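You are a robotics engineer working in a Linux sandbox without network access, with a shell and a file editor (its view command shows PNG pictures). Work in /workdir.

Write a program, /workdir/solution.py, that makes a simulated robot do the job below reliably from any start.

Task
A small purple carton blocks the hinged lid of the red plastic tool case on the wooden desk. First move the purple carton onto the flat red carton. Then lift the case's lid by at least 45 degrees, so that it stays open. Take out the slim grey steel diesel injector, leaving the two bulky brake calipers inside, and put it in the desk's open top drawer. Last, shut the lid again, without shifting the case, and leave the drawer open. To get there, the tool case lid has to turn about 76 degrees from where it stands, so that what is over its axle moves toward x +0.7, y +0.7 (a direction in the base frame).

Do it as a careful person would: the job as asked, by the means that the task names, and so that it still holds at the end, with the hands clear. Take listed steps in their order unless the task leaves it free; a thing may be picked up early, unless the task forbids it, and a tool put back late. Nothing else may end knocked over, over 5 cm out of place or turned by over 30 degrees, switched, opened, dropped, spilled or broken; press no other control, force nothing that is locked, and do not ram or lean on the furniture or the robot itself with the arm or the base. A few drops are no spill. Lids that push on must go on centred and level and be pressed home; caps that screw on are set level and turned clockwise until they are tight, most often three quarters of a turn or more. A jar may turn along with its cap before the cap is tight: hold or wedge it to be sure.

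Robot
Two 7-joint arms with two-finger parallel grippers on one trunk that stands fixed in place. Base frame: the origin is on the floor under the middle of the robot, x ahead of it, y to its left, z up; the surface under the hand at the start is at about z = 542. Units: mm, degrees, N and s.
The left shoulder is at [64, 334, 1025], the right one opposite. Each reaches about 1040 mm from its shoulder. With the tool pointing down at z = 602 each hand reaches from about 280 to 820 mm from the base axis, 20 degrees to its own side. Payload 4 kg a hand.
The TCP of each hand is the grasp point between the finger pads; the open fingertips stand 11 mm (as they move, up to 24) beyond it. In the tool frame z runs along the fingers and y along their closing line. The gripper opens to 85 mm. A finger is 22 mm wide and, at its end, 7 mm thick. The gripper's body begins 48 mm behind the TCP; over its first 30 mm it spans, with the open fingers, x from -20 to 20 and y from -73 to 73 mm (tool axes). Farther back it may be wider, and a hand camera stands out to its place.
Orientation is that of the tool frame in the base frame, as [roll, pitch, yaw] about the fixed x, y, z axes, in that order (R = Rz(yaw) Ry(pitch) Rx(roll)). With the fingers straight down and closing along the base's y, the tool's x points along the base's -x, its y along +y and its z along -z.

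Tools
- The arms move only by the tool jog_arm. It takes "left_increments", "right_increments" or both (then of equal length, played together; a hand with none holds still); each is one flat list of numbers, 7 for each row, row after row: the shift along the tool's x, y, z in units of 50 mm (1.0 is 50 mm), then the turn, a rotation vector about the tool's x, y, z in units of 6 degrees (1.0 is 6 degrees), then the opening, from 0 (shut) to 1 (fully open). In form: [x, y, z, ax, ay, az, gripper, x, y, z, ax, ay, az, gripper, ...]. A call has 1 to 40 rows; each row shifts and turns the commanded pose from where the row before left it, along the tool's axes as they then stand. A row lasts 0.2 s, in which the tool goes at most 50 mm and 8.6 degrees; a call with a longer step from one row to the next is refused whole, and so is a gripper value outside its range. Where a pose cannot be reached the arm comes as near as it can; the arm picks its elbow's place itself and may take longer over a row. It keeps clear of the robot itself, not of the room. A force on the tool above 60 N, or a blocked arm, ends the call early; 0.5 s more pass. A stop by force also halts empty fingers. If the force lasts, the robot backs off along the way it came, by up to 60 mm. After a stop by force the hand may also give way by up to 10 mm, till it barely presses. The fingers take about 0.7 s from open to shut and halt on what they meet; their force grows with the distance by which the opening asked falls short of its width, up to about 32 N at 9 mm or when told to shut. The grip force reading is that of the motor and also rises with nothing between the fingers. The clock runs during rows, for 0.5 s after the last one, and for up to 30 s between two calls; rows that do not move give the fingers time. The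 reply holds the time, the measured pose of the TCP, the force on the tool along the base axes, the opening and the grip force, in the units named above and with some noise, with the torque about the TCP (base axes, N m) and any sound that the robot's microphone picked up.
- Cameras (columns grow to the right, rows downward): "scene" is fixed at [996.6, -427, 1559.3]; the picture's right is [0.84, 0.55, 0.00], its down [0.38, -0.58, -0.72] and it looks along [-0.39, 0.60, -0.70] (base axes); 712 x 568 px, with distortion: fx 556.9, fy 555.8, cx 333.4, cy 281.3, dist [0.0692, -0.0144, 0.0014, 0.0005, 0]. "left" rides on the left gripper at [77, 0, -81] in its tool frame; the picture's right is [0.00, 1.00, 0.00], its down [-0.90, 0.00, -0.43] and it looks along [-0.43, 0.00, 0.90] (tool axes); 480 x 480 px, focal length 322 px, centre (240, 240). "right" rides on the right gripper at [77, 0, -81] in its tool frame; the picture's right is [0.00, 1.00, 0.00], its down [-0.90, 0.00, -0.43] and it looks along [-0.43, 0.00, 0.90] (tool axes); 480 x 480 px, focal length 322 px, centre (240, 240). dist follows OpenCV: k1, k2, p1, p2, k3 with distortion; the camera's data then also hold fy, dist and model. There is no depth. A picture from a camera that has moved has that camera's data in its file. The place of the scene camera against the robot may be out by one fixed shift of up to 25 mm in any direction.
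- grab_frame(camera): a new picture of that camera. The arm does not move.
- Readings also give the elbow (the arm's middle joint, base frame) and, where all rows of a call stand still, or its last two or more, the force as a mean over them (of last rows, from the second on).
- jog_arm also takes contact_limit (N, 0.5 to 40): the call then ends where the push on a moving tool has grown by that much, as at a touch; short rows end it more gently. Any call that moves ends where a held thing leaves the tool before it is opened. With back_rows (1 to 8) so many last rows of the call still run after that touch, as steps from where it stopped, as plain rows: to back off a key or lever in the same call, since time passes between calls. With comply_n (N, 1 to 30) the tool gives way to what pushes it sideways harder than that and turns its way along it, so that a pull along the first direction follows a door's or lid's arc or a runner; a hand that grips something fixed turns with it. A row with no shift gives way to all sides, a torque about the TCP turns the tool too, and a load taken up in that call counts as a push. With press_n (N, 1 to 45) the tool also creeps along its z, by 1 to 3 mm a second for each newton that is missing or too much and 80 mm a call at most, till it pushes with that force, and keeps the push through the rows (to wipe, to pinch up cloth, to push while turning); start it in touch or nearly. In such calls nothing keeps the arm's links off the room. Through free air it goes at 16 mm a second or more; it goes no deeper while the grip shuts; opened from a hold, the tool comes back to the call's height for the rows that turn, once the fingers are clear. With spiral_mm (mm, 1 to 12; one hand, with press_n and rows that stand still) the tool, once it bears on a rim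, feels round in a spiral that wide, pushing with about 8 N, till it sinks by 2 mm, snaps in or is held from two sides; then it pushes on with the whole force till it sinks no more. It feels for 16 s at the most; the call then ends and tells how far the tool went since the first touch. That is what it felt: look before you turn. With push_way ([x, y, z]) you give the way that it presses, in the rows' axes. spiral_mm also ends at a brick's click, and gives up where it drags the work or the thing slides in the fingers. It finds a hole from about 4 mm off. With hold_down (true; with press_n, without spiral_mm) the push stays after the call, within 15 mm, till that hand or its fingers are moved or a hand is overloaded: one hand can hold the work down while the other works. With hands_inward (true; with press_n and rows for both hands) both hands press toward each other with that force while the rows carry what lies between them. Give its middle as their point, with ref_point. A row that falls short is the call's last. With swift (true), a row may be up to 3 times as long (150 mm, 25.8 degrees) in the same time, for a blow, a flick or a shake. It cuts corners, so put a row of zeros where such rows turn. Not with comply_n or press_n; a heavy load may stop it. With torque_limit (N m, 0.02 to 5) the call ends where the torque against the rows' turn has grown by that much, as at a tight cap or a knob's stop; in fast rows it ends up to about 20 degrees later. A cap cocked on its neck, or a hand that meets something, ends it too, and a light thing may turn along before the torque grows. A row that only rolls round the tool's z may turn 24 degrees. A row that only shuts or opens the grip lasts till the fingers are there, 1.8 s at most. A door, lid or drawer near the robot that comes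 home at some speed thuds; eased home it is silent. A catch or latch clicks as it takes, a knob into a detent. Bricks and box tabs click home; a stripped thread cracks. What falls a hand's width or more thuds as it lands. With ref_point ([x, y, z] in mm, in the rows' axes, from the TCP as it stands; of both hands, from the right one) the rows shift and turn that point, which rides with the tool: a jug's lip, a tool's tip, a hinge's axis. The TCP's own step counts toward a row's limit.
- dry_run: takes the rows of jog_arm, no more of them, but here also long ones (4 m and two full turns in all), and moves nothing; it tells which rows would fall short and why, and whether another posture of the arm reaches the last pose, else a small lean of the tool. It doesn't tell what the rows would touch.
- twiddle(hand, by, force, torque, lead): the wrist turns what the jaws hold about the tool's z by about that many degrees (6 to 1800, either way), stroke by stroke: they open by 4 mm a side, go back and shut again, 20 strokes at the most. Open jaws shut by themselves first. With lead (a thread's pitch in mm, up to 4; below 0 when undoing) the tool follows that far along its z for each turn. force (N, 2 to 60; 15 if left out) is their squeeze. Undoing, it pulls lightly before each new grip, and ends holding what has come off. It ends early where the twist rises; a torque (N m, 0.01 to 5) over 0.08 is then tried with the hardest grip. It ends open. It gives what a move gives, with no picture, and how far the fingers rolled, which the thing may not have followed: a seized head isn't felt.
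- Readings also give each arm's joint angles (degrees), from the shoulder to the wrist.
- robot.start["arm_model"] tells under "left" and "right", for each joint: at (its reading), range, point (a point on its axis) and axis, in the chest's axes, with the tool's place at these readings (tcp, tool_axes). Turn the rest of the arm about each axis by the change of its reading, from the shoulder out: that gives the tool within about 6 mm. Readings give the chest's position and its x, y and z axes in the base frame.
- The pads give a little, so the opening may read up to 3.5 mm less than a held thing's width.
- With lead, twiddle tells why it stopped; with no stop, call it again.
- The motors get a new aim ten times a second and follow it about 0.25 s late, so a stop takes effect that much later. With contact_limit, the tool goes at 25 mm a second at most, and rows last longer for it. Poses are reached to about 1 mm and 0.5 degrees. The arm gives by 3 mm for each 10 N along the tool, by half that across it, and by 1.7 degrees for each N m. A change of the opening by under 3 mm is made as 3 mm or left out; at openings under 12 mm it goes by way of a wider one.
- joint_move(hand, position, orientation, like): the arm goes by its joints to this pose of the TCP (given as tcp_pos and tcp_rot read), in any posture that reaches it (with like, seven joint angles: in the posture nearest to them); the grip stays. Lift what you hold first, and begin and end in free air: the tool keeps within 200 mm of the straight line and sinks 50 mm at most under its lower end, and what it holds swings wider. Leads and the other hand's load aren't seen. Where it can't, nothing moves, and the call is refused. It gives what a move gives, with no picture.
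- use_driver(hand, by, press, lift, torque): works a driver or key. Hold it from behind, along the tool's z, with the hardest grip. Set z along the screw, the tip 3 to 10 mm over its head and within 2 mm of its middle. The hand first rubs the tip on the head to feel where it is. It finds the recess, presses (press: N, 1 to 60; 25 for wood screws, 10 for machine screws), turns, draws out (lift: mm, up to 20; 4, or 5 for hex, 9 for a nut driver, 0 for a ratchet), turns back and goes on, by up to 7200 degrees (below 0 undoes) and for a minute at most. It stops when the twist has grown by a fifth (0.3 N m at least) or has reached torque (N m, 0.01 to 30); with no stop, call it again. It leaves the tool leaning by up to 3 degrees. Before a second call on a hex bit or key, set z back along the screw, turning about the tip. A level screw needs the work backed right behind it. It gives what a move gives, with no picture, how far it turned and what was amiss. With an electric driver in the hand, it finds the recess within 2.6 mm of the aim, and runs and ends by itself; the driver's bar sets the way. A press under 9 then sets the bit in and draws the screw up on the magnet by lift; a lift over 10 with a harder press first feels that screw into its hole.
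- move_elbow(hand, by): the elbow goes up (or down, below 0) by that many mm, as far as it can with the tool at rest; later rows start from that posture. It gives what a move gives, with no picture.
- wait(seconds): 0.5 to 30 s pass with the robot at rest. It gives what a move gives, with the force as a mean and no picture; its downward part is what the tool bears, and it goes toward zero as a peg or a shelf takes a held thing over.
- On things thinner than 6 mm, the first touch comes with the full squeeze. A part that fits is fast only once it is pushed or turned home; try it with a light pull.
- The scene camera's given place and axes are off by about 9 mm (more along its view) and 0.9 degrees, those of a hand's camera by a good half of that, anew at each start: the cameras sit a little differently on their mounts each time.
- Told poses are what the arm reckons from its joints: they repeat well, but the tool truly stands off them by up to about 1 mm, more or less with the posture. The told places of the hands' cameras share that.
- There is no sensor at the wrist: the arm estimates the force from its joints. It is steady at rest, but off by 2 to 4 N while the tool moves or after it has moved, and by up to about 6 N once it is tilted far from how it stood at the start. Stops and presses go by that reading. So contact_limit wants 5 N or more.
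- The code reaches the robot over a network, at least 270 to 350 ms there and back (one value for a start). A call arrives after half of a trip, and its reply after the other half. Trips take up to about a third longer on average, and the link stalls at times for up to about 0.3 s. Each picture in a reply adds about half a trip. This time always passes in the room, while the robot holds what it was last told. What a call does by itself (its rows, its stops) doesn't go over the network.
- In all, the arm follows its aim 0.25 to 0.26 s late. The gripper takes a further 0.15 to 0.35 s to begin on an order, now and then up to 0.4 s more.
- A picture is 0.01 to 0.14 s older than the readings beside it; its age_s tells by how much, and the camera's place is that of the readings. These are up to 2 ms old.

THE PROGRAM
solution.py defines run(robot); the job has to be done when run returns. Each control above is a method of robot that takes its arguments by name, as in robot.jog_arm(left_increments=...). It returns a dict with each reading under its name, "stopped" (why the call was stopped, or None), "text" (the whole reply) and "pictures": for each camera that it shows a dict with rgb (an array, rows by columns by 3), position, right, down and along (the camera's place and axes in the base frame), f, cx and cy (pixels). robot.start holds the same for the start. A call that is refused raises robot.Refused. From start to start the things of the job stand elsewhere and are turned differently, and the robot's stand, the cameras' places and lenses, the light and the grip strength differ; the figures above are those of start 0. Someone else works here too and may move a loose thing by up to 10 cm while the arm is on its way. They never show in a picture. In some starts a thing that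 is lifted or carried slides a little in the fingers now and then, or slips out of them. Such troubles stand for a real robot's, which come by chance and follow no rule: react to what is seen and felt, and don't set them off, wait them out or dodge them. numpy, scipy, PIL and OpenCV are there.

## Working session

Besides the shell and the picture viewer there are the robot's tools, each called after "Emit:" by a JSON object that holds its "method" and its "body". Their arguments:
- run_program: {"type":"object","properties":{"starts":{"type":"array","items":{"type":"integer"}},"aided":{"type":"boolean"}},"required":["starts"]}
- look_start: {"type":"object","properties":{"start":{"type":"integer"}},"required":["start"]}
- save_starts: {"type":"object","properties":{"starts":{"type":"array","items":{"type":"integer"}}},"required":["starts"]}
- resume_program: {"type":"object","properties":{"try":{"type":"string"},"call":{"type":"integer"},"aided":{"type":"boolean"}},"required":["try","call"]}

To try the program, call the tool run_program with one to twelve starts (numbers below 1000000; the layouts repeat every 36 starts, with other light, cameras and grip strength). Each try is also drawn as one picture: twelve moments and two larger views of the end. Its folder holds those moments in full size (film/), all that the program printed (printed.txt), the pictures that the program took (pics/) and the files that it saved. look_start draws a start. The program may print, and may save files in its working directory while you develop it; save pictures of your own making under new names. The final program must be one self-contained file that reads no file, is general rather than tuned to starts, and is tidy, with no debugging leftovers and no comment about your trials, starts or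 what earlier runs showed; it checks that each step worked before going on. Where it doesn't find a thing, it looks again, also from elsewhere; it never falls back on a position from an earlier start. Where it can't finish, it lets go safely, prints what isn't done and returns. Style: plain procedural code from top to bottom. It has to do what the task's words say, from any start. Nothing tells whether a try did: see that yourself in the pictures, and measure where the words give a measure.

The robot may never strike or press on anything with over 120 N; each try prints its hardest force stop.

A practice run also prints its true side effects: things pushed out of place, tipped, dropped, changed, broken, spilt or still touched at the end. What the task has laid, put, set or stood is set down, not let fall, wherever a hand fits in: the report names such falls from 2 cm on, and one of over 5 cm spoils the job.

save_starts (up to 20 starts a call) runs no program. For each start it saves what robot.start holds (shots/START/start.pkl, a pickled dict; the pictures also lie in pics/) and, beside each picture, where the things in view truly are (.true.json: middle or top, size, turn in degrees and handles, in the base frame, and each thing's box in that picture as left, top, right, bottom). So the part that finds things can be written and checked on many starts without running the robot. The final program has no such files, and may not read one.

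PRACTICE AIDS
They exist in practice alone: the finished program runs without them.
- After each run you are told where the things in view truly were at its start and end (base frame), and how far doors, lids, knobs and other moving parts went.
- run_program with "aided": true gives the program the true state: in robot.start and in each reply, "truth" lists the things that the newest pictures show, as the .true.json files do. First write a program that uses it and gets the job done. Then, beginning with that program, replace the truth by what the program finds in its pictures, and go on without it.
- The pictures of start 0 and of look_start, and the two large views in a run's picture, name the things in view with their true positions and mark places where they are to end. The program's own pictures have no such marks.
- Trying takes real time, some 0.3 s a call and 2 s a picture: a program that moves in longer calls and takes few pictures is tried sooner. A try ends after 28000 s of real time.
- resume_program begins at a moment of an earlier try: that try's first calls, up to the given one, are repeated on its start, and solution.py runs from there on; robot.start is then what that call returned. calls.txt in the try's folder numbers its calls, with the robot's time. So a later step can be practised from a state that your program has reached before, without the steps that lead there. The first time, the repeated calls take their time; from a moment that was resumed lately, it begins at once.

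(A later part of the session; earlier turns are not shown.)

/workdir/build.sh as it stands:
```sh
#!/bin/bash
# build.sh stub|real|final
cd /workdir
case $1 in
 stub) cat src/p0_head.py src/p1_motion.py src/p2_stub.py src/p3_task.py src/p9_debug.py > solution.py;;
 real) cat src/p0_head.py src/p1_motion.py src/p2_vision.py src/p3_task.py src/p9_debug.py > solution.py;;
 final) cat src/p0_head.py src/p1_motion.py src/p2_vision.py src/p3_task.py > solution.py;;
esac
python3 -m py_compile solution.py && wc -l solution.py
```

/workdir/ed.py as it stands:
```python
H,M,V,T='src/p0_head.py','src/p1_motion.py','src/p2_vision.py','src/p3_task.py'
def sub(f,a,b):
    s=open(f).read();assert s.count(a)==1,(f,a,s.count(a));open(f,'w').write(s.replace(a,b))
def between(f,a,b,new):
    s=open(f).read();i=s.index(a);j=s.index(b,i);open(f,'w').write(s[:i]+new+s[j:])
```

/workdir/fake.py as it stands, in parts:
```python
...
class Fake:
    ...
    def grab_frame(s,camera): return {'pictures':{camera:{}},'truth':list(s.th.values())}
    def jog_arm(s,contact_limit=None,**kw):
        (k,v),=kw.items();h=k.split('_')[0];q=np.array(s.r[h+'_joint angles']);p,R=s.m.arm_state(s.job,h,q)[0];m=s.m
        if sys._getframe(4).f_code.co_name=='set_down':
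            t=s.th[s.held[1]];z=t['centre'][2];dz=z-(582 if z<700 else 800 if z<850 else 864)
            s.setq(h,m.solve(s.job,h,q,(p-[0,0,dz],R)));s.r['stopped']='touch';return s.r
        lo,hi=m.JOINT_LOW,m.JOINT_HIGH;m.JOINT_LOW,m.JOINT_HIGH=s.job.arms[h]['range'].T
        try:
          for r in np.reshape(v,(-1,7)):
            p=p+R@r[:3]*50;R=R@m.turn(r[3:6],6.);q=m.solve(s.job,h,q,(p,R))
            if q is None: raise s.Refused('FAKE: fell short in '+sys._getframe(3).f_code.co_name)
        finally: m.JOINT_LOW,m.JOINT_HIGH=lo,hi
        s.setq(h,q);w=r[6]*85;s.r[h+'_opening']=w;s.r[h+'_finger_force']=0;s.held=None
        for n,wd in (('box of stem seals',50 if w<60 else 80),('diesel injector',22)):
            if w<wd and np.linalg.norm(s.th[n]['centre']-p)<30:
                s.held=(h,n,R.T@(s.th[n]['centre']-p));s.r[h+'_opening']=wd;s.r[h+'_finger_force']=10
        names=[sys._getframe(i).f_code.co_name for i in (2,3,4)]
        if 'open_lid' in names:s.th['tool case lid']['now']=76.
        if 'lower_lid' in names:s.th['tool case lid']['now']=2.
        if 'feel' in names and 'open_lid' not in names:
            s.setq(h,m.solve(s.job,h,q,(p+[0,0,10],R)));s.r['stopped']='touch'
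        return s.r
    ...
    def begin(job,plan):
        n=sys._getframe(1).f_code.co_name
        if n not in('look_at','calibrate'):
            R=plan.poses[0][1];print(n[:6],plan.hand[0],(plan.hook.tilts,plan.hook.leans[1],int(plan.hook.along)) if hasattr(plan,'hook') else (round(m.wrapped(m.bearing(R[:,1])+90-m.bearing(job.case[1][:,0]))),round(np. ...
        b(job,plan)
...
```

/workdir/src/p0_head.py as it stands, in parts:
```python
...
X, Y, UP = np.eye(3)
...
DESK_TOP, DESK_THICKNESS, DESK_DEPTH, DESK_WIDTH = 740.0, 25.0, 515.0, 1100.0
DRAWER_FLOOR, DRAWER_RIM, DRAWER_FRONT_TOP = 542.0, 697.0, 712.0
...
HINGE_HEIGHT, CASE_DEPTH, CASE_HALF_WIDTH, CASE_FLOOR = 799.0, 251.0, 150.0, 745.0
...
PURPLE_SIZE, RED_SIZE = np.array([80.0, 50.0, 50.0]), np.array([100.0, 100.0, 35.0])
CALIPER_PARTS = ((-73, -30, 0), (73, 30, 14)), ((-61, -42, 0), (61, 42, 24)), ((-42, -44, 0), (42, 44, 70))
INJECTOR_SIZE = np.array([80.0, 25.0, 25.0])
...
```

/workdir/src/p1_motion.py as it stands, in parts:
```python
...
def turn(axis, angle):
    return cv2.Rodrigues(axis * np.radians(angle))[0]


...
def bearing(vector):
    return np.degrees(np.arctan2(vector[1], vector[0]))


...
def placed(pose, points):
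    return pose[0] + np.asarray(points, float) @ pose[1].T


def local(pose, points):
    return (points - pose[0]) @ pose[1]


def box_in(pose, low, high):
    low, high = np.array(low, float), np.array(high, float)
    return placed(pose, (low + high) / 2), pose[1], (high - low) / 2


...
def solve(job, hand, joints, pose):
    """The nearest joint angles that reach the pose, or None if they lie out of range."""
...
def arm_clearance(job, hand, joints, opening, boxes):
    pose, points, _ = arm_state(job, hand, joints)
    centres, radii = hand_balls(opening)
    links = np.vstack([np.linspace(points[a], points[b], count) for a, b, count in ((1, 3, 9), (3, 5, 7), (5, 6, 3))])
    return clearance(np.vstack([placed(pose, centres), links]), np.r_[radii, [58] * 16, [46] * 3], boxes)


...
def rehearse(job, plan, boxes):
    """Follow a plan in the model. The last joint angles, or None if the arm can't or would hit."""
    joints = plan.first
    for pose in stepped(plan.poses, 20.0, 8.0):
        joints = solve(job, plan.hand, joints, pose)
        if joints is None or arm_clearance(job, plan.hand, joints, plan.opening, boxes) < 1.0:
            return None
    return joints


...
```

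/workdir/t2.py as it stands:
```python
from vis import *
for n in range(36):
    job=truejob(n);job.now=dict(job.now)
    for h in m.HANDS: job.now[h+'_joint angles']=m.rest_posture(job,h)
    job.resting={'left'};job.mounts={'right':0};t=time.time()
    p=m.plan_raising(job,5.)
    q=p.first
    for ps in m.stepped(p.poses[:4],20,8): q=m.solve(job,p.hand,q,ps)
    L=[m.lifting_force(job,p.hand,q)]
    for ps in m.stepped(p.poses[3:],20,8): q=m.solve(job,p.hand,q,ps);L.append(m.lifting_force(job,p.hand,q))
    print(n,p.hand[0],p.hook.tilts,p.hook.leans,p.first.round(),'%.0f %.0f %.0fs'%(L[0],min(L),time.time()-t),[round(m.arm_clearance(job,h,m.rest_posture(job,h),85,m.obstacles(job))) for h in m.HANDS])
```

```bash
cd /workdir && export OMP_NUM_THREADS=1 && python3 - <<'E'
from ed import *
sub(M,'''        joints = solve(job, plan.hand, joints, pose)
        if joints is None or arm_clearance(job, plan.hand, joints, plan.opening, boxes) < 1.0:
            return None
''','''        before, joints = joints, solve(job, plan.hand, joints, pose)
        if joints is None or np.abs(joints - before).max() > 16.0:
            return None
        if arm_clearance(job, plan.hand, joints, plan.opening, boxes) < 1.0:
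            return None
''')
sub(M,"or None if the arm can't or would hit.","or None if the arm would fall short, whip round or hit.")
E
./build.sh real; python3 t2.py > /tmp/c.txt; diff /tmp/a.txt /tmp/c.txt | grep '>'; cat src/p2_stub.py | head -5
cat > src/p2_stub.py <<'E'
def picture(job,hand): return {t['name']:t for t in job.robot.grab_frame(camera=hand)['truth']}
def _case(t): l=t['tool case lid'];return np.array(l['pivot']),turn(UP,bearing(l['axis'])-90)
def see_desk(job,v): A=_case(v[0])[1];return np.array(v[0]['wooden desk top drawer']['top'])*[1,1,0]+A@[18,235,0],A
def see_drawer(job,v): return 216.
def see_case(job,v): return _case(v[0])
def fit_mount(job,h,v): job.mounts[h]=0;return True
def see_lid(job,v): return v['tool case lid']['now']
def _b(t,s): return np.array(t['centre'],float),turn(UP,t['yaw']),s/2
def see_purple(job,v,near=None): return _b(v['box of stem seals'],PURPLE_SIZE)
def see_red(job,v): return _b(v['box of piston rings'],RED_SIZE)
def red_in_place(job,v): return True
def see_calipers(job,v): return [box_in((placed(job.case,(*c,-54)),job.case[1]),*p) for c in((-75,68),(-85,-73)) for p in CALIPER_PARTS]
def blobs(a,b): return [1]
def injector_clue(*a): return 1
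def floor_under(job, point):
    x, y, _ = local(job.case, point)
    if point[2] < DRAWER_RIM: return DRAWER_FLOOR
    return CASE_FLOOR if -CASE_DEPTH < x < 0 and abs(y) < CASE_HALF_WIDTH else DESK_TOP
def see_injector(job,v,floor):
    c=np.array(v[0]['diesel injector']['centre'])
    return (c,turn(Y,-90.),INJECTOR_SIZE/2) if floor_under(job,c)==floor else None
def follow_injector(job,v,near): return near
def see_drawer_room(job,v): return [(placed(job.desk,(x,y,DRAWER_FLOOR)),90-np.hypot(x+50,y+160)) for x in range(-116,0,20) for y in range(-223,-100,20)]
E
sed -i "s/,\*(\['sw',plan.swivel\] if plan.swivel else \[\])//" fake.py
(python3 fake.py $(seq 0 17) > /tmp/a.txt 2>&1 & python3 fake.py $(seq 18 35) > /tmp/b.txt 2>&1; wait); cat /tmp/a.txt /tmp/b.txt | grep -c "job is done"; cat /tmp/a.txt /tmp/b.txt | grep -vE "job is done|^ [0-9]+s" | cut -c1-300 | head -20
```

```text
1419 solution.py
> 9 r (62, 70) (-20.0, -20) [  49.   50.   40.  109.   22.  -41. -123.] 19 5 0s [142, 70]
> 14 r (62, 70) (-20.0, -20) [  49.   50.   40.  107.   22.  -39. -124.] 18 5 0s [154, 82]
import pickle
def picture(job, hand):
    r=job.robot.grab_frame(camera=hand);p=dict(r['pictures'][hand]);p['hand']=hand;p['truth']=r['truth'];return p
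def T(p,n):
    return next((x for x in p['truth'] if x['name']==n and (n!='wooden desk top drawer' or 'top' in x)),None)
0
0 pick r (-52, 60) 45 0|raise_ r ((62, 70), -20, 0)|pick r (0, 30)|lower_ r ((62, 70), -20, 0)|press_ r (0, 30)|press_ r (0, 30)|press_ r (0, 30)|press_ r (0, 30)|Trouble while shutting the lid: the lid does not shut.
press_ r (0, 30)|press_ r (0, 30)|press_ r (0, 30)|press_ r (0, 30)|Trouble while shutting the lid: the lid does not shut.
press_ r (0, 30)|press_ r (0, 30)|press_ r (0, 30)|press_ r (0, 30)|Trouble while shutting the lid: the lid does not shut.
Not done: shutting the lid; putting the hands away.
1 pick r (14, 50) 45 -20|raise_ r ((62, 70), -20, 0)|pick r (0, 30)|lower_ r ((62, 70), -20, 0)|press_ r (0, 30)|press_ r (0, 30)|press_ r (0, 30)|press_ r (0, 30)|Trouble while shutting the lid: the lid does not shut.
press_ r (0, 30)|press_ r (0, 30)|press_ r (0, 30)|press_ r (0, 30)|Trouble while shutting the lid: the lid does not shut.
press_ r (0, 30)|press_ r (0, 30)|press_ r (0, 30)|press_ r (0, 30)|Trouble while shutting the lid: the lid does not shut.
Not done: shutting the lid; putting the hands away.
2 pick r (-30, 20) 45 0|raise_ r ((62, 62), -20, 0)|pick r (0, 20)|lower_ r ((62, 62), -5, 0)|press_ r (0, 10)|press_ r (0, 10)|press_ r (0, 10)|press_ r (0, 10)|Trouble while shutting the lid: the lid does not shut.
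press_ r (0, 10)|press_ r (0, 10)|press_ r (0, 10)|press_ r (0, 10)|Trouble while shutting the lid: the lid does not shut.
press_ r (0, 10)|press_ r (0, 10)|press_ r (0, 10)|press_ r (0, 10)|Trouble while shutting the lid: the lid does not shut.
Not done: shutting the lid; putting the hands away.
3 pick r (-30, 40) 45 0|raise_ r ((62, 70), -20, 0)|pick r (0, 30)|lower_ r ((62, 70), -20, 0)|press_ r (0, 30)|press_ r (0, 30)|press_ r (0, 30)|press_ r (0, 30)|Trouble while shutting the lid: the lid does not shut.
press_ r (0, 30)|press_ r (0, 30)|press_ r (0, 30)|press_ r (0, 30)|Trouble while shutting the lid: the lid does not shut.
press_ r (0, 30)|press_ r (0, 30)|press_ r (0, 30)|press_ r (0, 30)|Trouble while shutting the lid: the lid does not shut.
Not done: shutting the lid; putting the hands away.
4 pick r (-79, 30) 45 10|raise_ r ((62, 62), -20, 0)|pick r (0, 20)|lower_ r ((62, 62), -5, 0)|press_ r (0, 10)|press_ r (0, 10)|press_ r (0, 10)|press_ r (0, 10)|Trouble while shutting the lid: the lid does not shut.
press_ r (0, 10)|press_ r (0, 10)|press_ r (0, 10)|press_ r (0, 10)|Trouble while shutting the lid: the lid does not shut.
press_ r (0, 10)|press_ r (0, 10)|press_ r (0, 10)|press_ r (0, 10)|Trouble while shutting the lid: the lid does not shut.
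Not done: shutting the lid; putting the hands away.
```

```bash
cd /workdir && export OMP_NUM_THREADS=1 && python3 - <<'E'
from ed import *
sub('fake.py',"if 'open_lid' in names:s.th","if 'press_lid' in names:s.th['tool case lid']['now']=0.\n        if 'swing_up' in names:s.th")
sub('fake.py',"'open_lid' not in names","'press_lid' in names")
E
(python3 fake.py $(seq 0 17) > /tmp/a.txt 2>&1 & python3 fake.py $(seq 18 35) > /tmp/b.txt 2>&1; wait); cat /tmp/a.txt /tmp/b.txt | grep -c "job is done"; cat /tmp/a.txt /tmp/b.txt | grep -E "Trouble|Not done|Error" | cut -c1-300 | head; head -c 300 solution.py; grep -c "_Log" solution.py
```

```text
36
"""Clear the tool case's lid, open it, put the injector in the drawer and shut the lid again.

Lengths are in mm and angles in degrees. A pose is a pair (position, axes as columns) in the base
frame; a box is a triple (centre, axes, half sizes).
"""
from functools import cache
from itertools import 2
```

Emit:
{"method": "run_program", "body": {"starts": [79,81,101,124,134,147,157,136,130,131,143,118], "aided": true}}

```text
start 79: the program ran to its end; ended at 366 s after 139 calls; force stops 0; side effects: none; picture: runs/020_start79/film.png
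truly, at the start (base frame, mm): box of stem seals middle [854.0, 58.0, 864.0], turned -51.0 degrees; box of piston rings middle [754.0, 226.0, 757.0], turned -69.0 degrees; tool case lid middle [934.0, 67.0, 830.0], turned to -0.0 degrees (shut 0.0, open 105.0); wooden desk top drawer top [673.0, 45.0, 542.0], turned -45.0 degrees; can of copper grease middle [382.0, 549.0, 1249.0], turned -44.0 degrees; brake caliper middle [497.0, 454.0, 957.0], turned -45.0 degrees; can of copper grease middle [318.0, 612.0, 1249.0], turned -43.0 degrees; brake caliper middle [390.0, 560.0, 957.0], turned -44.0 degrees
truly, at the end (base frame, mm): box of stem seals middle [753.0, 227.0, 800.0], turned 9.0 degrees; box of piston rings middle [754.0, 226.0, 757.0], turned -69.0 degrees; tool case lid middle [935.0, 67.0, 830.0], turned to -0.0 degrees (shut 0.0, open 105.0); diesel injector middle [595.0, 62.0, 582.0], turned 15.0 degrees; wooden desk top drawer top [673.0, 45.0, 542.0], turned -45.0 degrees; can of copper grease middle [382.0, 549.0, 1249.0], turned -44.0 degrees; can of copper grease middle [318.0, 612.0, 1249.0], turned -43.0 degrees; can of copper grease middle [252.0, 674.0, 1249.0], turned -45.0 degrees
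truly, parts that move: tool case lid turns from 0 (shut) to 105 (open) degrees: -0 at the start, -0 to 78.5 on the way, -0 at the end; wooden desk top drawer slides from 0 (shut) to 332 (open) mm: 260 at the start, 260 to 260 on the way, 260 at the end; wooden desk bottom drawer slides from 0 (shut) to 332 (open) mm: 0 at the start, 0 to 0 on the way, 0 at the end; second spray bottle trigger turns from 0 (shut) to 20 (open) degrees: -0 at the start, -0 to -0 on the way, -0 at the end

start 81: the program ran to its end; ended at 267 s after 105 calls; force stops 0; side effects: none; picture: runs/020_start81/film.png
truly, at the start (base frame, mm): box of stem seals middle [762.0, 145.0, 864.0], turned -139.0 degrees; box of piston rings middle [578.0, 207.0, 757.0], turned 106.0 degrees; tool case lid middle [835.0, 57.0, 830.0], turned to -0.0 degrees (shut 0.0, open 105.0); wooden desk top drawer top [567.0, 80.0, 542.0], turned -45.0 degrees; brake caliper middle [391.0, 489.0, 957.0], turned -45.0 degrees; can of copper grease middle [276.0, 584.0, 1249.0], turned -44.0 degrees; brake caliper middle [284.0, 595.0, 957.0], turned -44.0 degrees
truly, at the end (base frame, mm): box of stem seals middle [580.0, 208.0, 800.0], turned -138.0 degrees; box of piston rings middle [578.0, 207.0, 757.0], turned 106.0 degrees; tool case lid middle [835.0, 57.0, 830.0], turned to -0.0 degrees (shut 0.0, open 105.0); diesel injector middle [489.0, 71.0, 582.0], turned 46.0 degrees; wooden desk top drawer top [567.0, 80.0, 542.0], turned -45.0 degrees; can of copper grease middle [276.0, 584.0, 1249.0], turned -44.0 degrees; brake caliper middle [391.0, 489.0, 957.0], turned -45.0 degrees
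truly, parts that move: tool case lid turns from 0 (shut) to 105 (open) degrees: -0 at the start, -0 to 76.5 on the way, -0 at the end; second spray bottle trigger turns from 0 (shut) to 20 (open) degrees: -0 at the start, -0 to -0 on the way, -0 at the end; wooden desk top drawer slides from 0 (shut) to 332 (open) mm: 260 at the start, 260 to 260 on the way, 260 at the end; spray bottle trigger turns from 0 (shut) to 20 (open) degrees: -0 at the start, -0 to -0 on the way, -0 at the end

start 101: the program ran to its end; ended at 310 s after 118 calls; force stops 0; side effects: none; picture: runs/020_start101/film.png
truly, at the start (base frame, mm): box of stem seals middle [853.0, 141.0, 864.0], turned 35.0 degrees; box of piston rings middle [641.0, 174.0, 757.0], turned -52.0 degrees; tool case lid middle [915.0, 137.0, 830.0], turned to -0.0 degrees (shut 0.0, open 105.0); wooden desk top drawer top [567.0, 80.0, 542.0], turned -45.0 degrees; brake caliper middle [391.0, 489.0, 957.0], turned -45.0 degrees; can of copper grease middle [276.0, 584.0, 1249.0], turned -44.0 degrees
truly, at the end (base frame, mm): box of stem seals middle [641.0, 175.0, 800.0], turned 35.0 degrees; box of piston rings middle [641.0, 174.0, 757.0], turned -52.0 degrees; tool case lid middle [915.0, 137.0, 830.0], turned to -0.0 degrees (shut 0.0, open 105.0); diesel injector middle [499.0, 88.0, 582.0], turned 15.0 degrees; wooden desk top drawer top [567.0, 80.0, 542.0], turned -45.0 degrees; can of copper grease middle [276.0, 584.0, 1249.0], turned -44.0 degrees; can of copper grease middle [212.0, 647.0, 1249.0], turned -43.0 degrees
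truly, parts that move: tool case lid turns from 0 (shut) to 105 (open) degrees: -0 at the start, -0 to 77.7 on the way, -0 at the end; second spray bottle trigger turns from 0 (shut) to 20 (open) degrees: -0 at the start, -0 to -0 on the way, -0 at the end; spray bottle trigger turns from 0 (shut) to 20 (open) degrees: -0 at the start, -0 to -0 on the way, -0 at the end; wooden desk top drawer slides from 0 (shut) to 332 (open) mm: 260 at the start, 260 to 260 on the way, 260 at the end

start 124: the program ran to its end; ended at 272 s after 108 calls; force stops 0; side effects: none; picture: runs/020_start124/film.png
truly, at the start (base frame, mm): box of stem seals middle [756.0, 57.0, 864.0], turned 31.0 degrees; box of piston rings middle [528.0, 283.0, 757.0], turned -16.0 degrees; tool case lid middle [869.0, -8.0, 830.0], turned to -0.0 degrees (shut 0.0, open 105.0); wooden desk top drawer top [531.0, 45.0, 542.0], turned -45.0 degrees; brake caliper middle [356.0, 454.0, 957.0], turned -45.0 degrees; can of copper grease middle [240.0, 549.0, 1249.0], turned -44.0 degrees
truly, at the end (base frame, mm): box of stem seals middle [527.0, 284.0, 800.0], turned 31.0 degrees; box of piston rings middle [528.0, 283.0, 757.0], turned -16.0 degrees; tool case lid middle [869.0, -8.0, 830.0], turned to -0.0 degrees (shut 0.0, open 105.0); diesel injector middle [460.0, 46.0, 582.0], turned 0.0 degrees; wooden desk top drawer top [531.0, 45.0, 542.0], turned -45.0 degrees; can of copper grease middle [240.0, 549.0, 1249.0], turned -44.0 degrees
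truly, parts that move: tool case lid turns from 0 (shut) to 105 (open) degrees: -0 at the start, -0 to 78.5 on the way, -0 at the end; second spray bottle trigger turns from 0 (shut) to 20 (open) degrees: -0 at the start, -0 to -0 on the way, -0 at the end; wooden desk top drawer slides from 0 (shut) to 332 (open) mm: 260 at the start, 260 to 260 on the way, 260 at the end; spray bottle trigger turns from 0 (shut) to 20 (open) degrees: -0 at the start, -0 to -0 on the way, -0 at the end

start 134: the program ran to its end; ended at 283 s after 105 calls; force stops 0; side effects: none; picture: runs/020_start134/film.png
truly, at the start (base frame, mm): box of stem seals middle [843.0, 31.0, 864.0], turned 54.0 degrees; box of piston rings middle [557.0, 180.0, 757.0], turned -104.0 degrees; tool case lid middle [877.0, 28.0, 830.0], turned to -0.0 degrees (shut 0.0, open 105.0); wooden desk top drawer top [567.0, 9.0, 542.0], turned -45.0 degrees; can of copper grease middle [276.0, 513.0, 1249.0], turned -44.0 degrees; brake caliper middle [391.0, 418.0, 957.0], turned -45.0 degrees; can of copper grease middle [212.0, 576.0, 1249.0], turned -43.0 degrees
truly, at the end (base frame, mm): box of stem seals middle [557.0, 181.0, 800.0], turned 54.0 degrees; box of piston rings middle [557.0, 180.0, 757.0], turned -104.0 degrees; tool case lid middle [877.0, 29.0, 830.0], turned to -0.0 degrees (shut 0.0, open 105.0); diesel injector middle [481.0, 22.0, 582.0], turned 0.0 degrees; wooden desk top drawer top [567.0, 9.0, 542.0], turned -45.0 degrees; can of copper grease middle [276.0, 513.0, 1249.0], turned -44.0 degrees; can of copper grease middle [212.0, 576.0, 1249.0], turned -43.0 degrees
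truly, parts that move: tool case lid turns from 0 (shut) to 105 (open) degrees: -0 at the start, -0 to 77.3 on the way, -0 at the end; wooden desk top drawer slides from 0 (shut) to 332 (open) mm: 260 at the start, 260 to 260 on the way, 260 at the end; second spray bottle trigger turns from 0 (shut) to 20 (open) degrees: -0 at the start, -0 to -0 on the way, -0 at the end

start 147: the program ran to its end; ended at 269 s after 105 calls; force stops 0; side effects: none; picture: runs/020_start147/film.png
truly, at the start (base frame, mm): box of stem seals middle [885.0, 22.0, 864.0], turned 15.0 degrees; box of piston rings middle [611.0, 106.0, 757.0], turned -149.0 degrees; tool case lid middle [875.0, -15.0, 830.0], turned to -0.0 degrees (shut 0.0, open 105.0); wooden desk top drawer top [531.0, 45.0, 542.0], turned -45.0 degrees; brake caliper middle [356.0, 454.0, 957.0], turned -45.0 degrees; can of copper grease middle [240.0, 549.0, 1249.0], turned -44.0 degrees
truly, at the end (base frame, mm): box of stem seals middle [611.0, 106.0, 800.0], turned 16.0 degrees; box of piston rings middle [611.0, 106.0, 757.0], turned -149.0 degrees; tool case lid middle [875.0, -15.0, 830.0], turned to -0.0 degrees (shut 0.0, open 105.0); diesel injector middle [462.0, 42.0, 582.0], turned 0.0 degrees; wooden desk top drawer top [531.0, 45.0, 542.0], turned -45.0 degrees; can of copper grease middle [240.0, 549.0, 1249.0], turned -44.0 degrees
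truly, parts that move: tool case lid turns from 0 (shut) to 105 (open) degrees: -0 at the start, -0 to 78.6 on the way, -0 at the end; second spray bottle trigger turns from 0 (shut) to 20 (open) degrees: -0 at the start, -0 to -0 on the way, -0 at the end; wooden desk top drawer slides from 0 (shut) to 332 (open) mm: 260 at the start, 260 to 260 on the way, 260 at the end; spray bottle trigger turns from 0 (shut) to 20 (open) degrees: -0 at the start, -0 to -0 on the way, -0 at the end

start 157: the program ran to its end; ended at 326 s after 120 calls; force stops 0; side effects: none; picture: runs/020_start157/film.png
truly, at the start (base frame, mm): box of stem seals middle [769.0, -65.0, 864.0], turned -75.0 degrees; box of piston rings middle [537.0, 142.0, 757.0], turned 31.0 degrees; tool case lid middle [826.0, -22.0, 830.0], turned to -0.0 degrees (shut 0.0, open 105.0); wooden desk top drawer top [567.0, 9.0, 542.0], turned -45.0 degrees; brake caliper middle [391.0, 418.0, 957.0], turned -45.0 degrees; can of copper grease middle [276.0, 513.0, 1249.0], turned -44.0 degrees
truly, at the end (base frame, mm): box of stem seals middle [536.0, 142.0, 800.0], turned 0.0 degrees; box of piston rings middle [537.0, 142.0, 757.0], turned 31.0 degrees; tool case lid middle [826.0, -22.0, 830.0], turned to -0.0 degrees (shut 0.0, open 105.0); diesel injector middle [490.0, -7.0, 582.0], turned 0.0 degrees; wooden desk top drawer top [567.0, 9.0, 542.0], turned -45.0 degrees; can of copper grease middle [276.0, 513.0, 1249.0], turned -44.0 degrees
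truly, parts that move: tool case lid turns from 0 (shut) to 105 (open) degrees: -0 at the start, -0 to 77.4 on the way, -0 at the end; second spray bottle trigger turns from 0 (shut) to 20 (open) degrees: -0 at the start, -0 to -0 on the way, -0 at the end; wooden desk top drawer slides from 0 (shut) to 332 (open) mm: 260 at the start, 260 to 260 on the way, 260 at the end; spray bottle trigger turns from 0 (shut) to 20 (open) degrees: -0 at the start, -0 to -0 on the way, -0 at the end

start 136: the program ran to its end; ended at 311 s after 122 calls; force stops 0; side effects: none; picture: runs/020_start136/film.png
truly, at the start (base frame, mm): box of stem seals middle [948.0, 337.0, 864.0], turned -169.0 degrees; box of piston rings middle [642.0, 329.0, 757.0], turned 151.0 degrees; tool case lid middle [985.0, 207.0, 830.0], turned to -0.0 degrees (shut 0.0, open 105.0); wooden desk top drawer top [602.0, 115.0, 542.0], turned -45.0 degrees; brake caliper middle [427.0, 524.0, 957.0], turned -45.0 degrees; can of copper grease middle [311.0, 620.0, 1249.0], turned -44.0 degrees; brake caliper middle [320.0, 631.0, 957.0], turned -44.0 degrees
truly, at the end (base frame, mm): box of stem seals middle [639.0, 327.0, 800.0], turned -168.0 degrees; box of piston rings middle [642.0, 329.0, 757.0], turned 151.0 degrees; tool case lid middle [985.0, 207.0, 830.0], turned to -0.0 degrees (shut 0.0, open 105.0); diesel injector middle [523.0, 106.0, 582.0], turned 46.0 degrees; wooden desk top drawer top [602.0, 115.0, 542.0], turned -45.0 degrees; can of copper grease middle [311.0, 620.0, 1249.0], turned -44.0 degrees
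truly, parts that move: tool case lid turns from 0 (shut) to 105 (open) degrees: -0 at the start, -0 to 77.3 on the way, -0 at the end; wooden desk top drawer slides from 0 (shut) to 332 (open) mm: 260 at the start, 260 to 260 on the way, 260 at the end; second spray bottle trigger turns from 0 (shut) to 20 (open) degrees: -0 at the start, -0 to -0 on the way, -0 at the end

start 130: the program ran to its end; ended at 361 s after 137 calls; force stops 0; side effects: none; picture: runs/020_start130/film.png
truly, at the start (base frame, mm): box of stem seals middle [953.0, 121.0, 864.0], turned 47.0 degrees; box of piston rings middle [699.0, 150.0, 757.0], turned -148.0 degrees; tool case lid middle [939.0, 63.0, 830.0], turned to -0.0 degrees (shut 0.0, open 105.0); wooden desk top drawer top [673.0, 45.0, 542.0], turned -45.0 degrees; brake caliper middle [497.0, 454.0, 957.0], turned -45.0 degrees; can of copper grease middle [382.0, 549.0, 1249.0], turned -44.0 degrees; brake caliper middle [390.0, 560.0, 957.0], turned -44.0 degrees; can of copper grease middle [318.0, 612.0, 1249.0], turned -43.0 degrees
truly, at the end (base frame, mm): box of stem seals middle [699.0, 150.0, 800.0], turned 47.0 degrees; box of piston rings middle [699.0, 150.0, 757.0], turned -148.0 degrees; tool case lid middle [939.0, 63.0, 830.0], turned to -0.0 degrees (shut 0.0, open 105.0); diesel injector middle [599.0, 43.0, 582.0], turned 0.0 degrees; wooden desk top drawer top [673.0, 45.0, 542.0], turned -45.0 degrees; can of copper grease middle [382.0, 549.0, 1249.0], turned -44.0 degrees; can of copper grease middle [318.0, 612.0, 1249.0], turned -43.0 degrees; can of copper grease middle [252.0, 674.0, 1249.0], turned -45.0 degrees
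truly, parts that move: tool case lid turns from 0 (shut) to 105 (open) degrees: -0 at the start, -0 to 78 on the way, -0 at the end; wooden desk top drawer slides from 0 (shut) to 332 (open) mm: 260 at the start, 260 to 260 on the way, 260 at the end; second spray bottle trigger turns from 0 (shut) to 20 (open) degrees: -0 at the start, -0 to -0 on the way, -0 at the end

start 131: the program ran to its end; ended at 345 s after 134 calls; force stops 0; side effects: none; picture: runs/020_start131/film.png
truly, at the start (base frame, mm): box of stem seals middle [972.0, 162.0, 864.0], turned -28.0 degrees; box of piston rings middle [608.0, 287.0, 757.0], turned -138.0 degrees; tool case lid middle [913.0, 135.0, 830.0], turned to -0.0 degrees (shut 0.0, open 105.0); wooden desk top drawer top [531.0, 45.0, 542.0], turned -45.0 degrees; can of copper grease middle [240.0, 549.0, 1249.0], turned -44.0 degrees; brake caliper middle [356.0, 454.0, 957.0], turned -45.0 degrees; can of copper grease middle [176.0, 612.0, 1249.0], turned -43.0 degrees
truly, at the end (base frame, mm): box of stem seals middle [605.0, 291.0, 800.0], turned 28.0 degrees; box of piston rings middle [608.0, 287.0, 757.0], turned -138.0 degrees; tool case lid middle [913.0, 135.0, 830.0], turned to -0.0 degrees (shut 0.0, open 105.0); diesel injector middle [451.0, 69.0, 582.0], turned 15.0 degrees; wooden desk top drawer top [531.0, 45.0, 542.0], turned -45.0 degrees; can of copper grease middle [240.0, 549.0, 1249.0], turned -44.0 degrees; can of copper grease middle [176.0, 612.0, 1249.0], turned -43.0 degrees
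truly, parts that move: tool case lid turns from 0 (shut) to 105 (open) degrees: -0 at the start, -0 to 78.2 on the way, -0 at the end; wooden desk top drawer slides from 0 (shut) to 332 (open) mm: 260 at the start, 260 to 260 on the way, 260 at the end

start 143: the program ran to its end; ended at 342 s after 129 calls; force stops 0; side effects: none; picture: runs/020_start143/film.png
truly, at the start (base frame, mm): box of stem seals middle [895.0, 106.0, 864.0], turned -59.0 degrees; box of piston rings middle [689.0, 179.0, 757.0], turned 12.0 degrees; tool case lid middle [911.0, 20.0, 830.0], turned to -0.0 degrees (shut 0.0, open 105.0); wooden desk top drawer top [567.0, 80.0, 542.0], turned -45.0 degrees; brake caliper middle [391.0, 489.0, 957.0], turned -45.0 degrees; can of copper grease middle [276.0, 584.0, 1249.0], turned -44.0 degrees
truly, at the end (base frame, mm): box of stem seals middle [690.0, 183.0, 800.0], turned -4.0 degrees; box of piston rings middle [689.0, 179.0, 757.0], turned 12.0 degrees; tool case lid middle [911.0, 20.0, 830.0], turned to -0.0 degrees (shut 0.0, open 105.0); diesel injector middle [488.0, 72.0, 582.0], turned 45.0 degrees; wooden desk top drawer top [567.0, 80.0, 542.0], turned -45.0 degrees; can of copper grease middle [276.0, 584.0, 1249.0], turned -44.0 degrees
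truly, parts that move: tool case lid turns from 0 (shut) to 105 (open) degrees: -0 at the start, -0 to 78 on the way, -0 at the end; second spray bottle trigger turns from 0 (shut) to 20 (open) degrees: -0 at the start, -0 to -0 on the way, -0 at the end; spray bottle trigger turns from 0 (shut) to 20 (open) degrees: -0 at the start, -0 to -0 on the way, -0 at the end; wooden desk top drawer slides from 0 (shut) to 332 (open) mm: 260 at the start, 260 to 260 on the way, 260 at the end; wooden desk bottom drawer slides from 0 (shut) to 332 (open) mm: 0 at the start, 0 to 0 on the way, 0 at the end

start 118: the program ran to its end; ended at 323 s after 118 calls; force stops 0; side effects: none; picture: runs/020_start118/film.png
truly, at the start (base frame, mm): box of stem seals middle [577.0, -532.0, 864.0], turned -86.0 degrees; box of piston rings middle [502.0, -282.0, 757.0], turned -105.0 degrees; tool case lid middle [648.0, -550.0, 830.0], turned to -0.0 degrees (shut 0.0, open 105.0); wooden desk top drawer top [408.0, -344.0, 542.0], turned -90.0 degrees; brake caliper middle [572.0, 69.0, 957.0], turned -90.0 degrees; can of copper grease middle [558.0, 218.0, 1249.0], turned -89.0 degrees; brake caliper middle [572.0, 220.0, 957.0], turned -89.0 degrees
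truly, at the end (base frame, mm): box of stem seals middle [502.0, -282.0, 800.0], turned -86.0 degrees; box of piston rings middle [502.0, -282.0, 757.0], turned -105.0 degrees; tool case lid middle [648.0, -550.0, 830.0], turned to -0.0 degrees (shut 0.0, open 105.0); diesel injector middle [341.0, -291.0, 582.0], turned -76.0 degrees; wooden desk top drawer top [408.0, -344.0, 542.0], turned -90.0 degrees; can of copper grease middle [558.0, 218.0, 1249.0], turned -89.0 degrees; can of copper grease middle [557.0, 308.0, 1249.0], turned -88.0 degrees; can of copper grease middle [555.0, 398.0, 1249.0], turned -90.0 degrees
truly, parts that move: tool case lid turns from 0 (shut) to 105 (open) degrees: -0 at the start, -0 to 78.2 on the way, -0 at the end; second spray bottle trigger turns from 0 (shut) to 20 (open) degrees: -0 at the start, -0 to -0 on the way, -0 at the end; spray bottle trigger turns from 0 (shut) to 20 (open) degrees: -0 at the start, -0 to -0 on the way, -0 at the end; wooden desk top drawer slides from 0 (shut) to 332 (open) mm: 260 at the start, 260 to 260 on the way, 260 at the end
```

```bash
cd /workdir && ls && ls runs | tail -30 && cat build.sh && wc -l src/*.py
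```

```text
__pycache__
build.sh
colstat.py
dbg1.py
dbg2.py
dbg3.py
dev.py
ed.py
exp
fake.py
mont.py
pics
rp.py
runs
shots
show.py
solution.py
src
src_bak1
src_bak2
start0
summ.py
t1.py
t2.py
t_all.py
t_cal.py
t_inj.py
t_light.py
t_survey.py
t_things.py
t_wb.py
t_x.py
vis.py
012_start70
013_start2
013_start28
013_start47
014_start101
014_start103
014_start107
014_start75
014_start78
014_start79
014_start80
014_start81
014_start84
014_start85
014_start86
014_start88
015_start79
016_start79
020_start101
020_start118
020_start124
020_start130
020_start131
020_start134
020_start136
020_start143
020_start147
020_start157
020_start79
020_start81
#!/bin/bash
# build.sh stub|real|final
cd /workdir
case $1 in
 stub) cat src/p0_head.py src/p1_motion.py src/p2_stub.py src/p3_task.py src/p9_debug.py > solution.py;;
 real) cat src/p0_head.py src/p1_motion.py src/p2_vision.py src/p3_task.py src/p9_debug.py > solution.py;;
 final) cat src/p0_head.py src/p1_motion.py src/p2_vision.py src/p3_task.py > solution.py;;
esac
python3 -m py_compile solution.py && wc -l solution.py
   51 src/p0_head.py
  382 src/p1_motion.py
   23 src/p2_stub.py
  416 src/p2_vision.py
  508 src/p3_task.py
   62 src/p9_debug.py
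 1442 total
```

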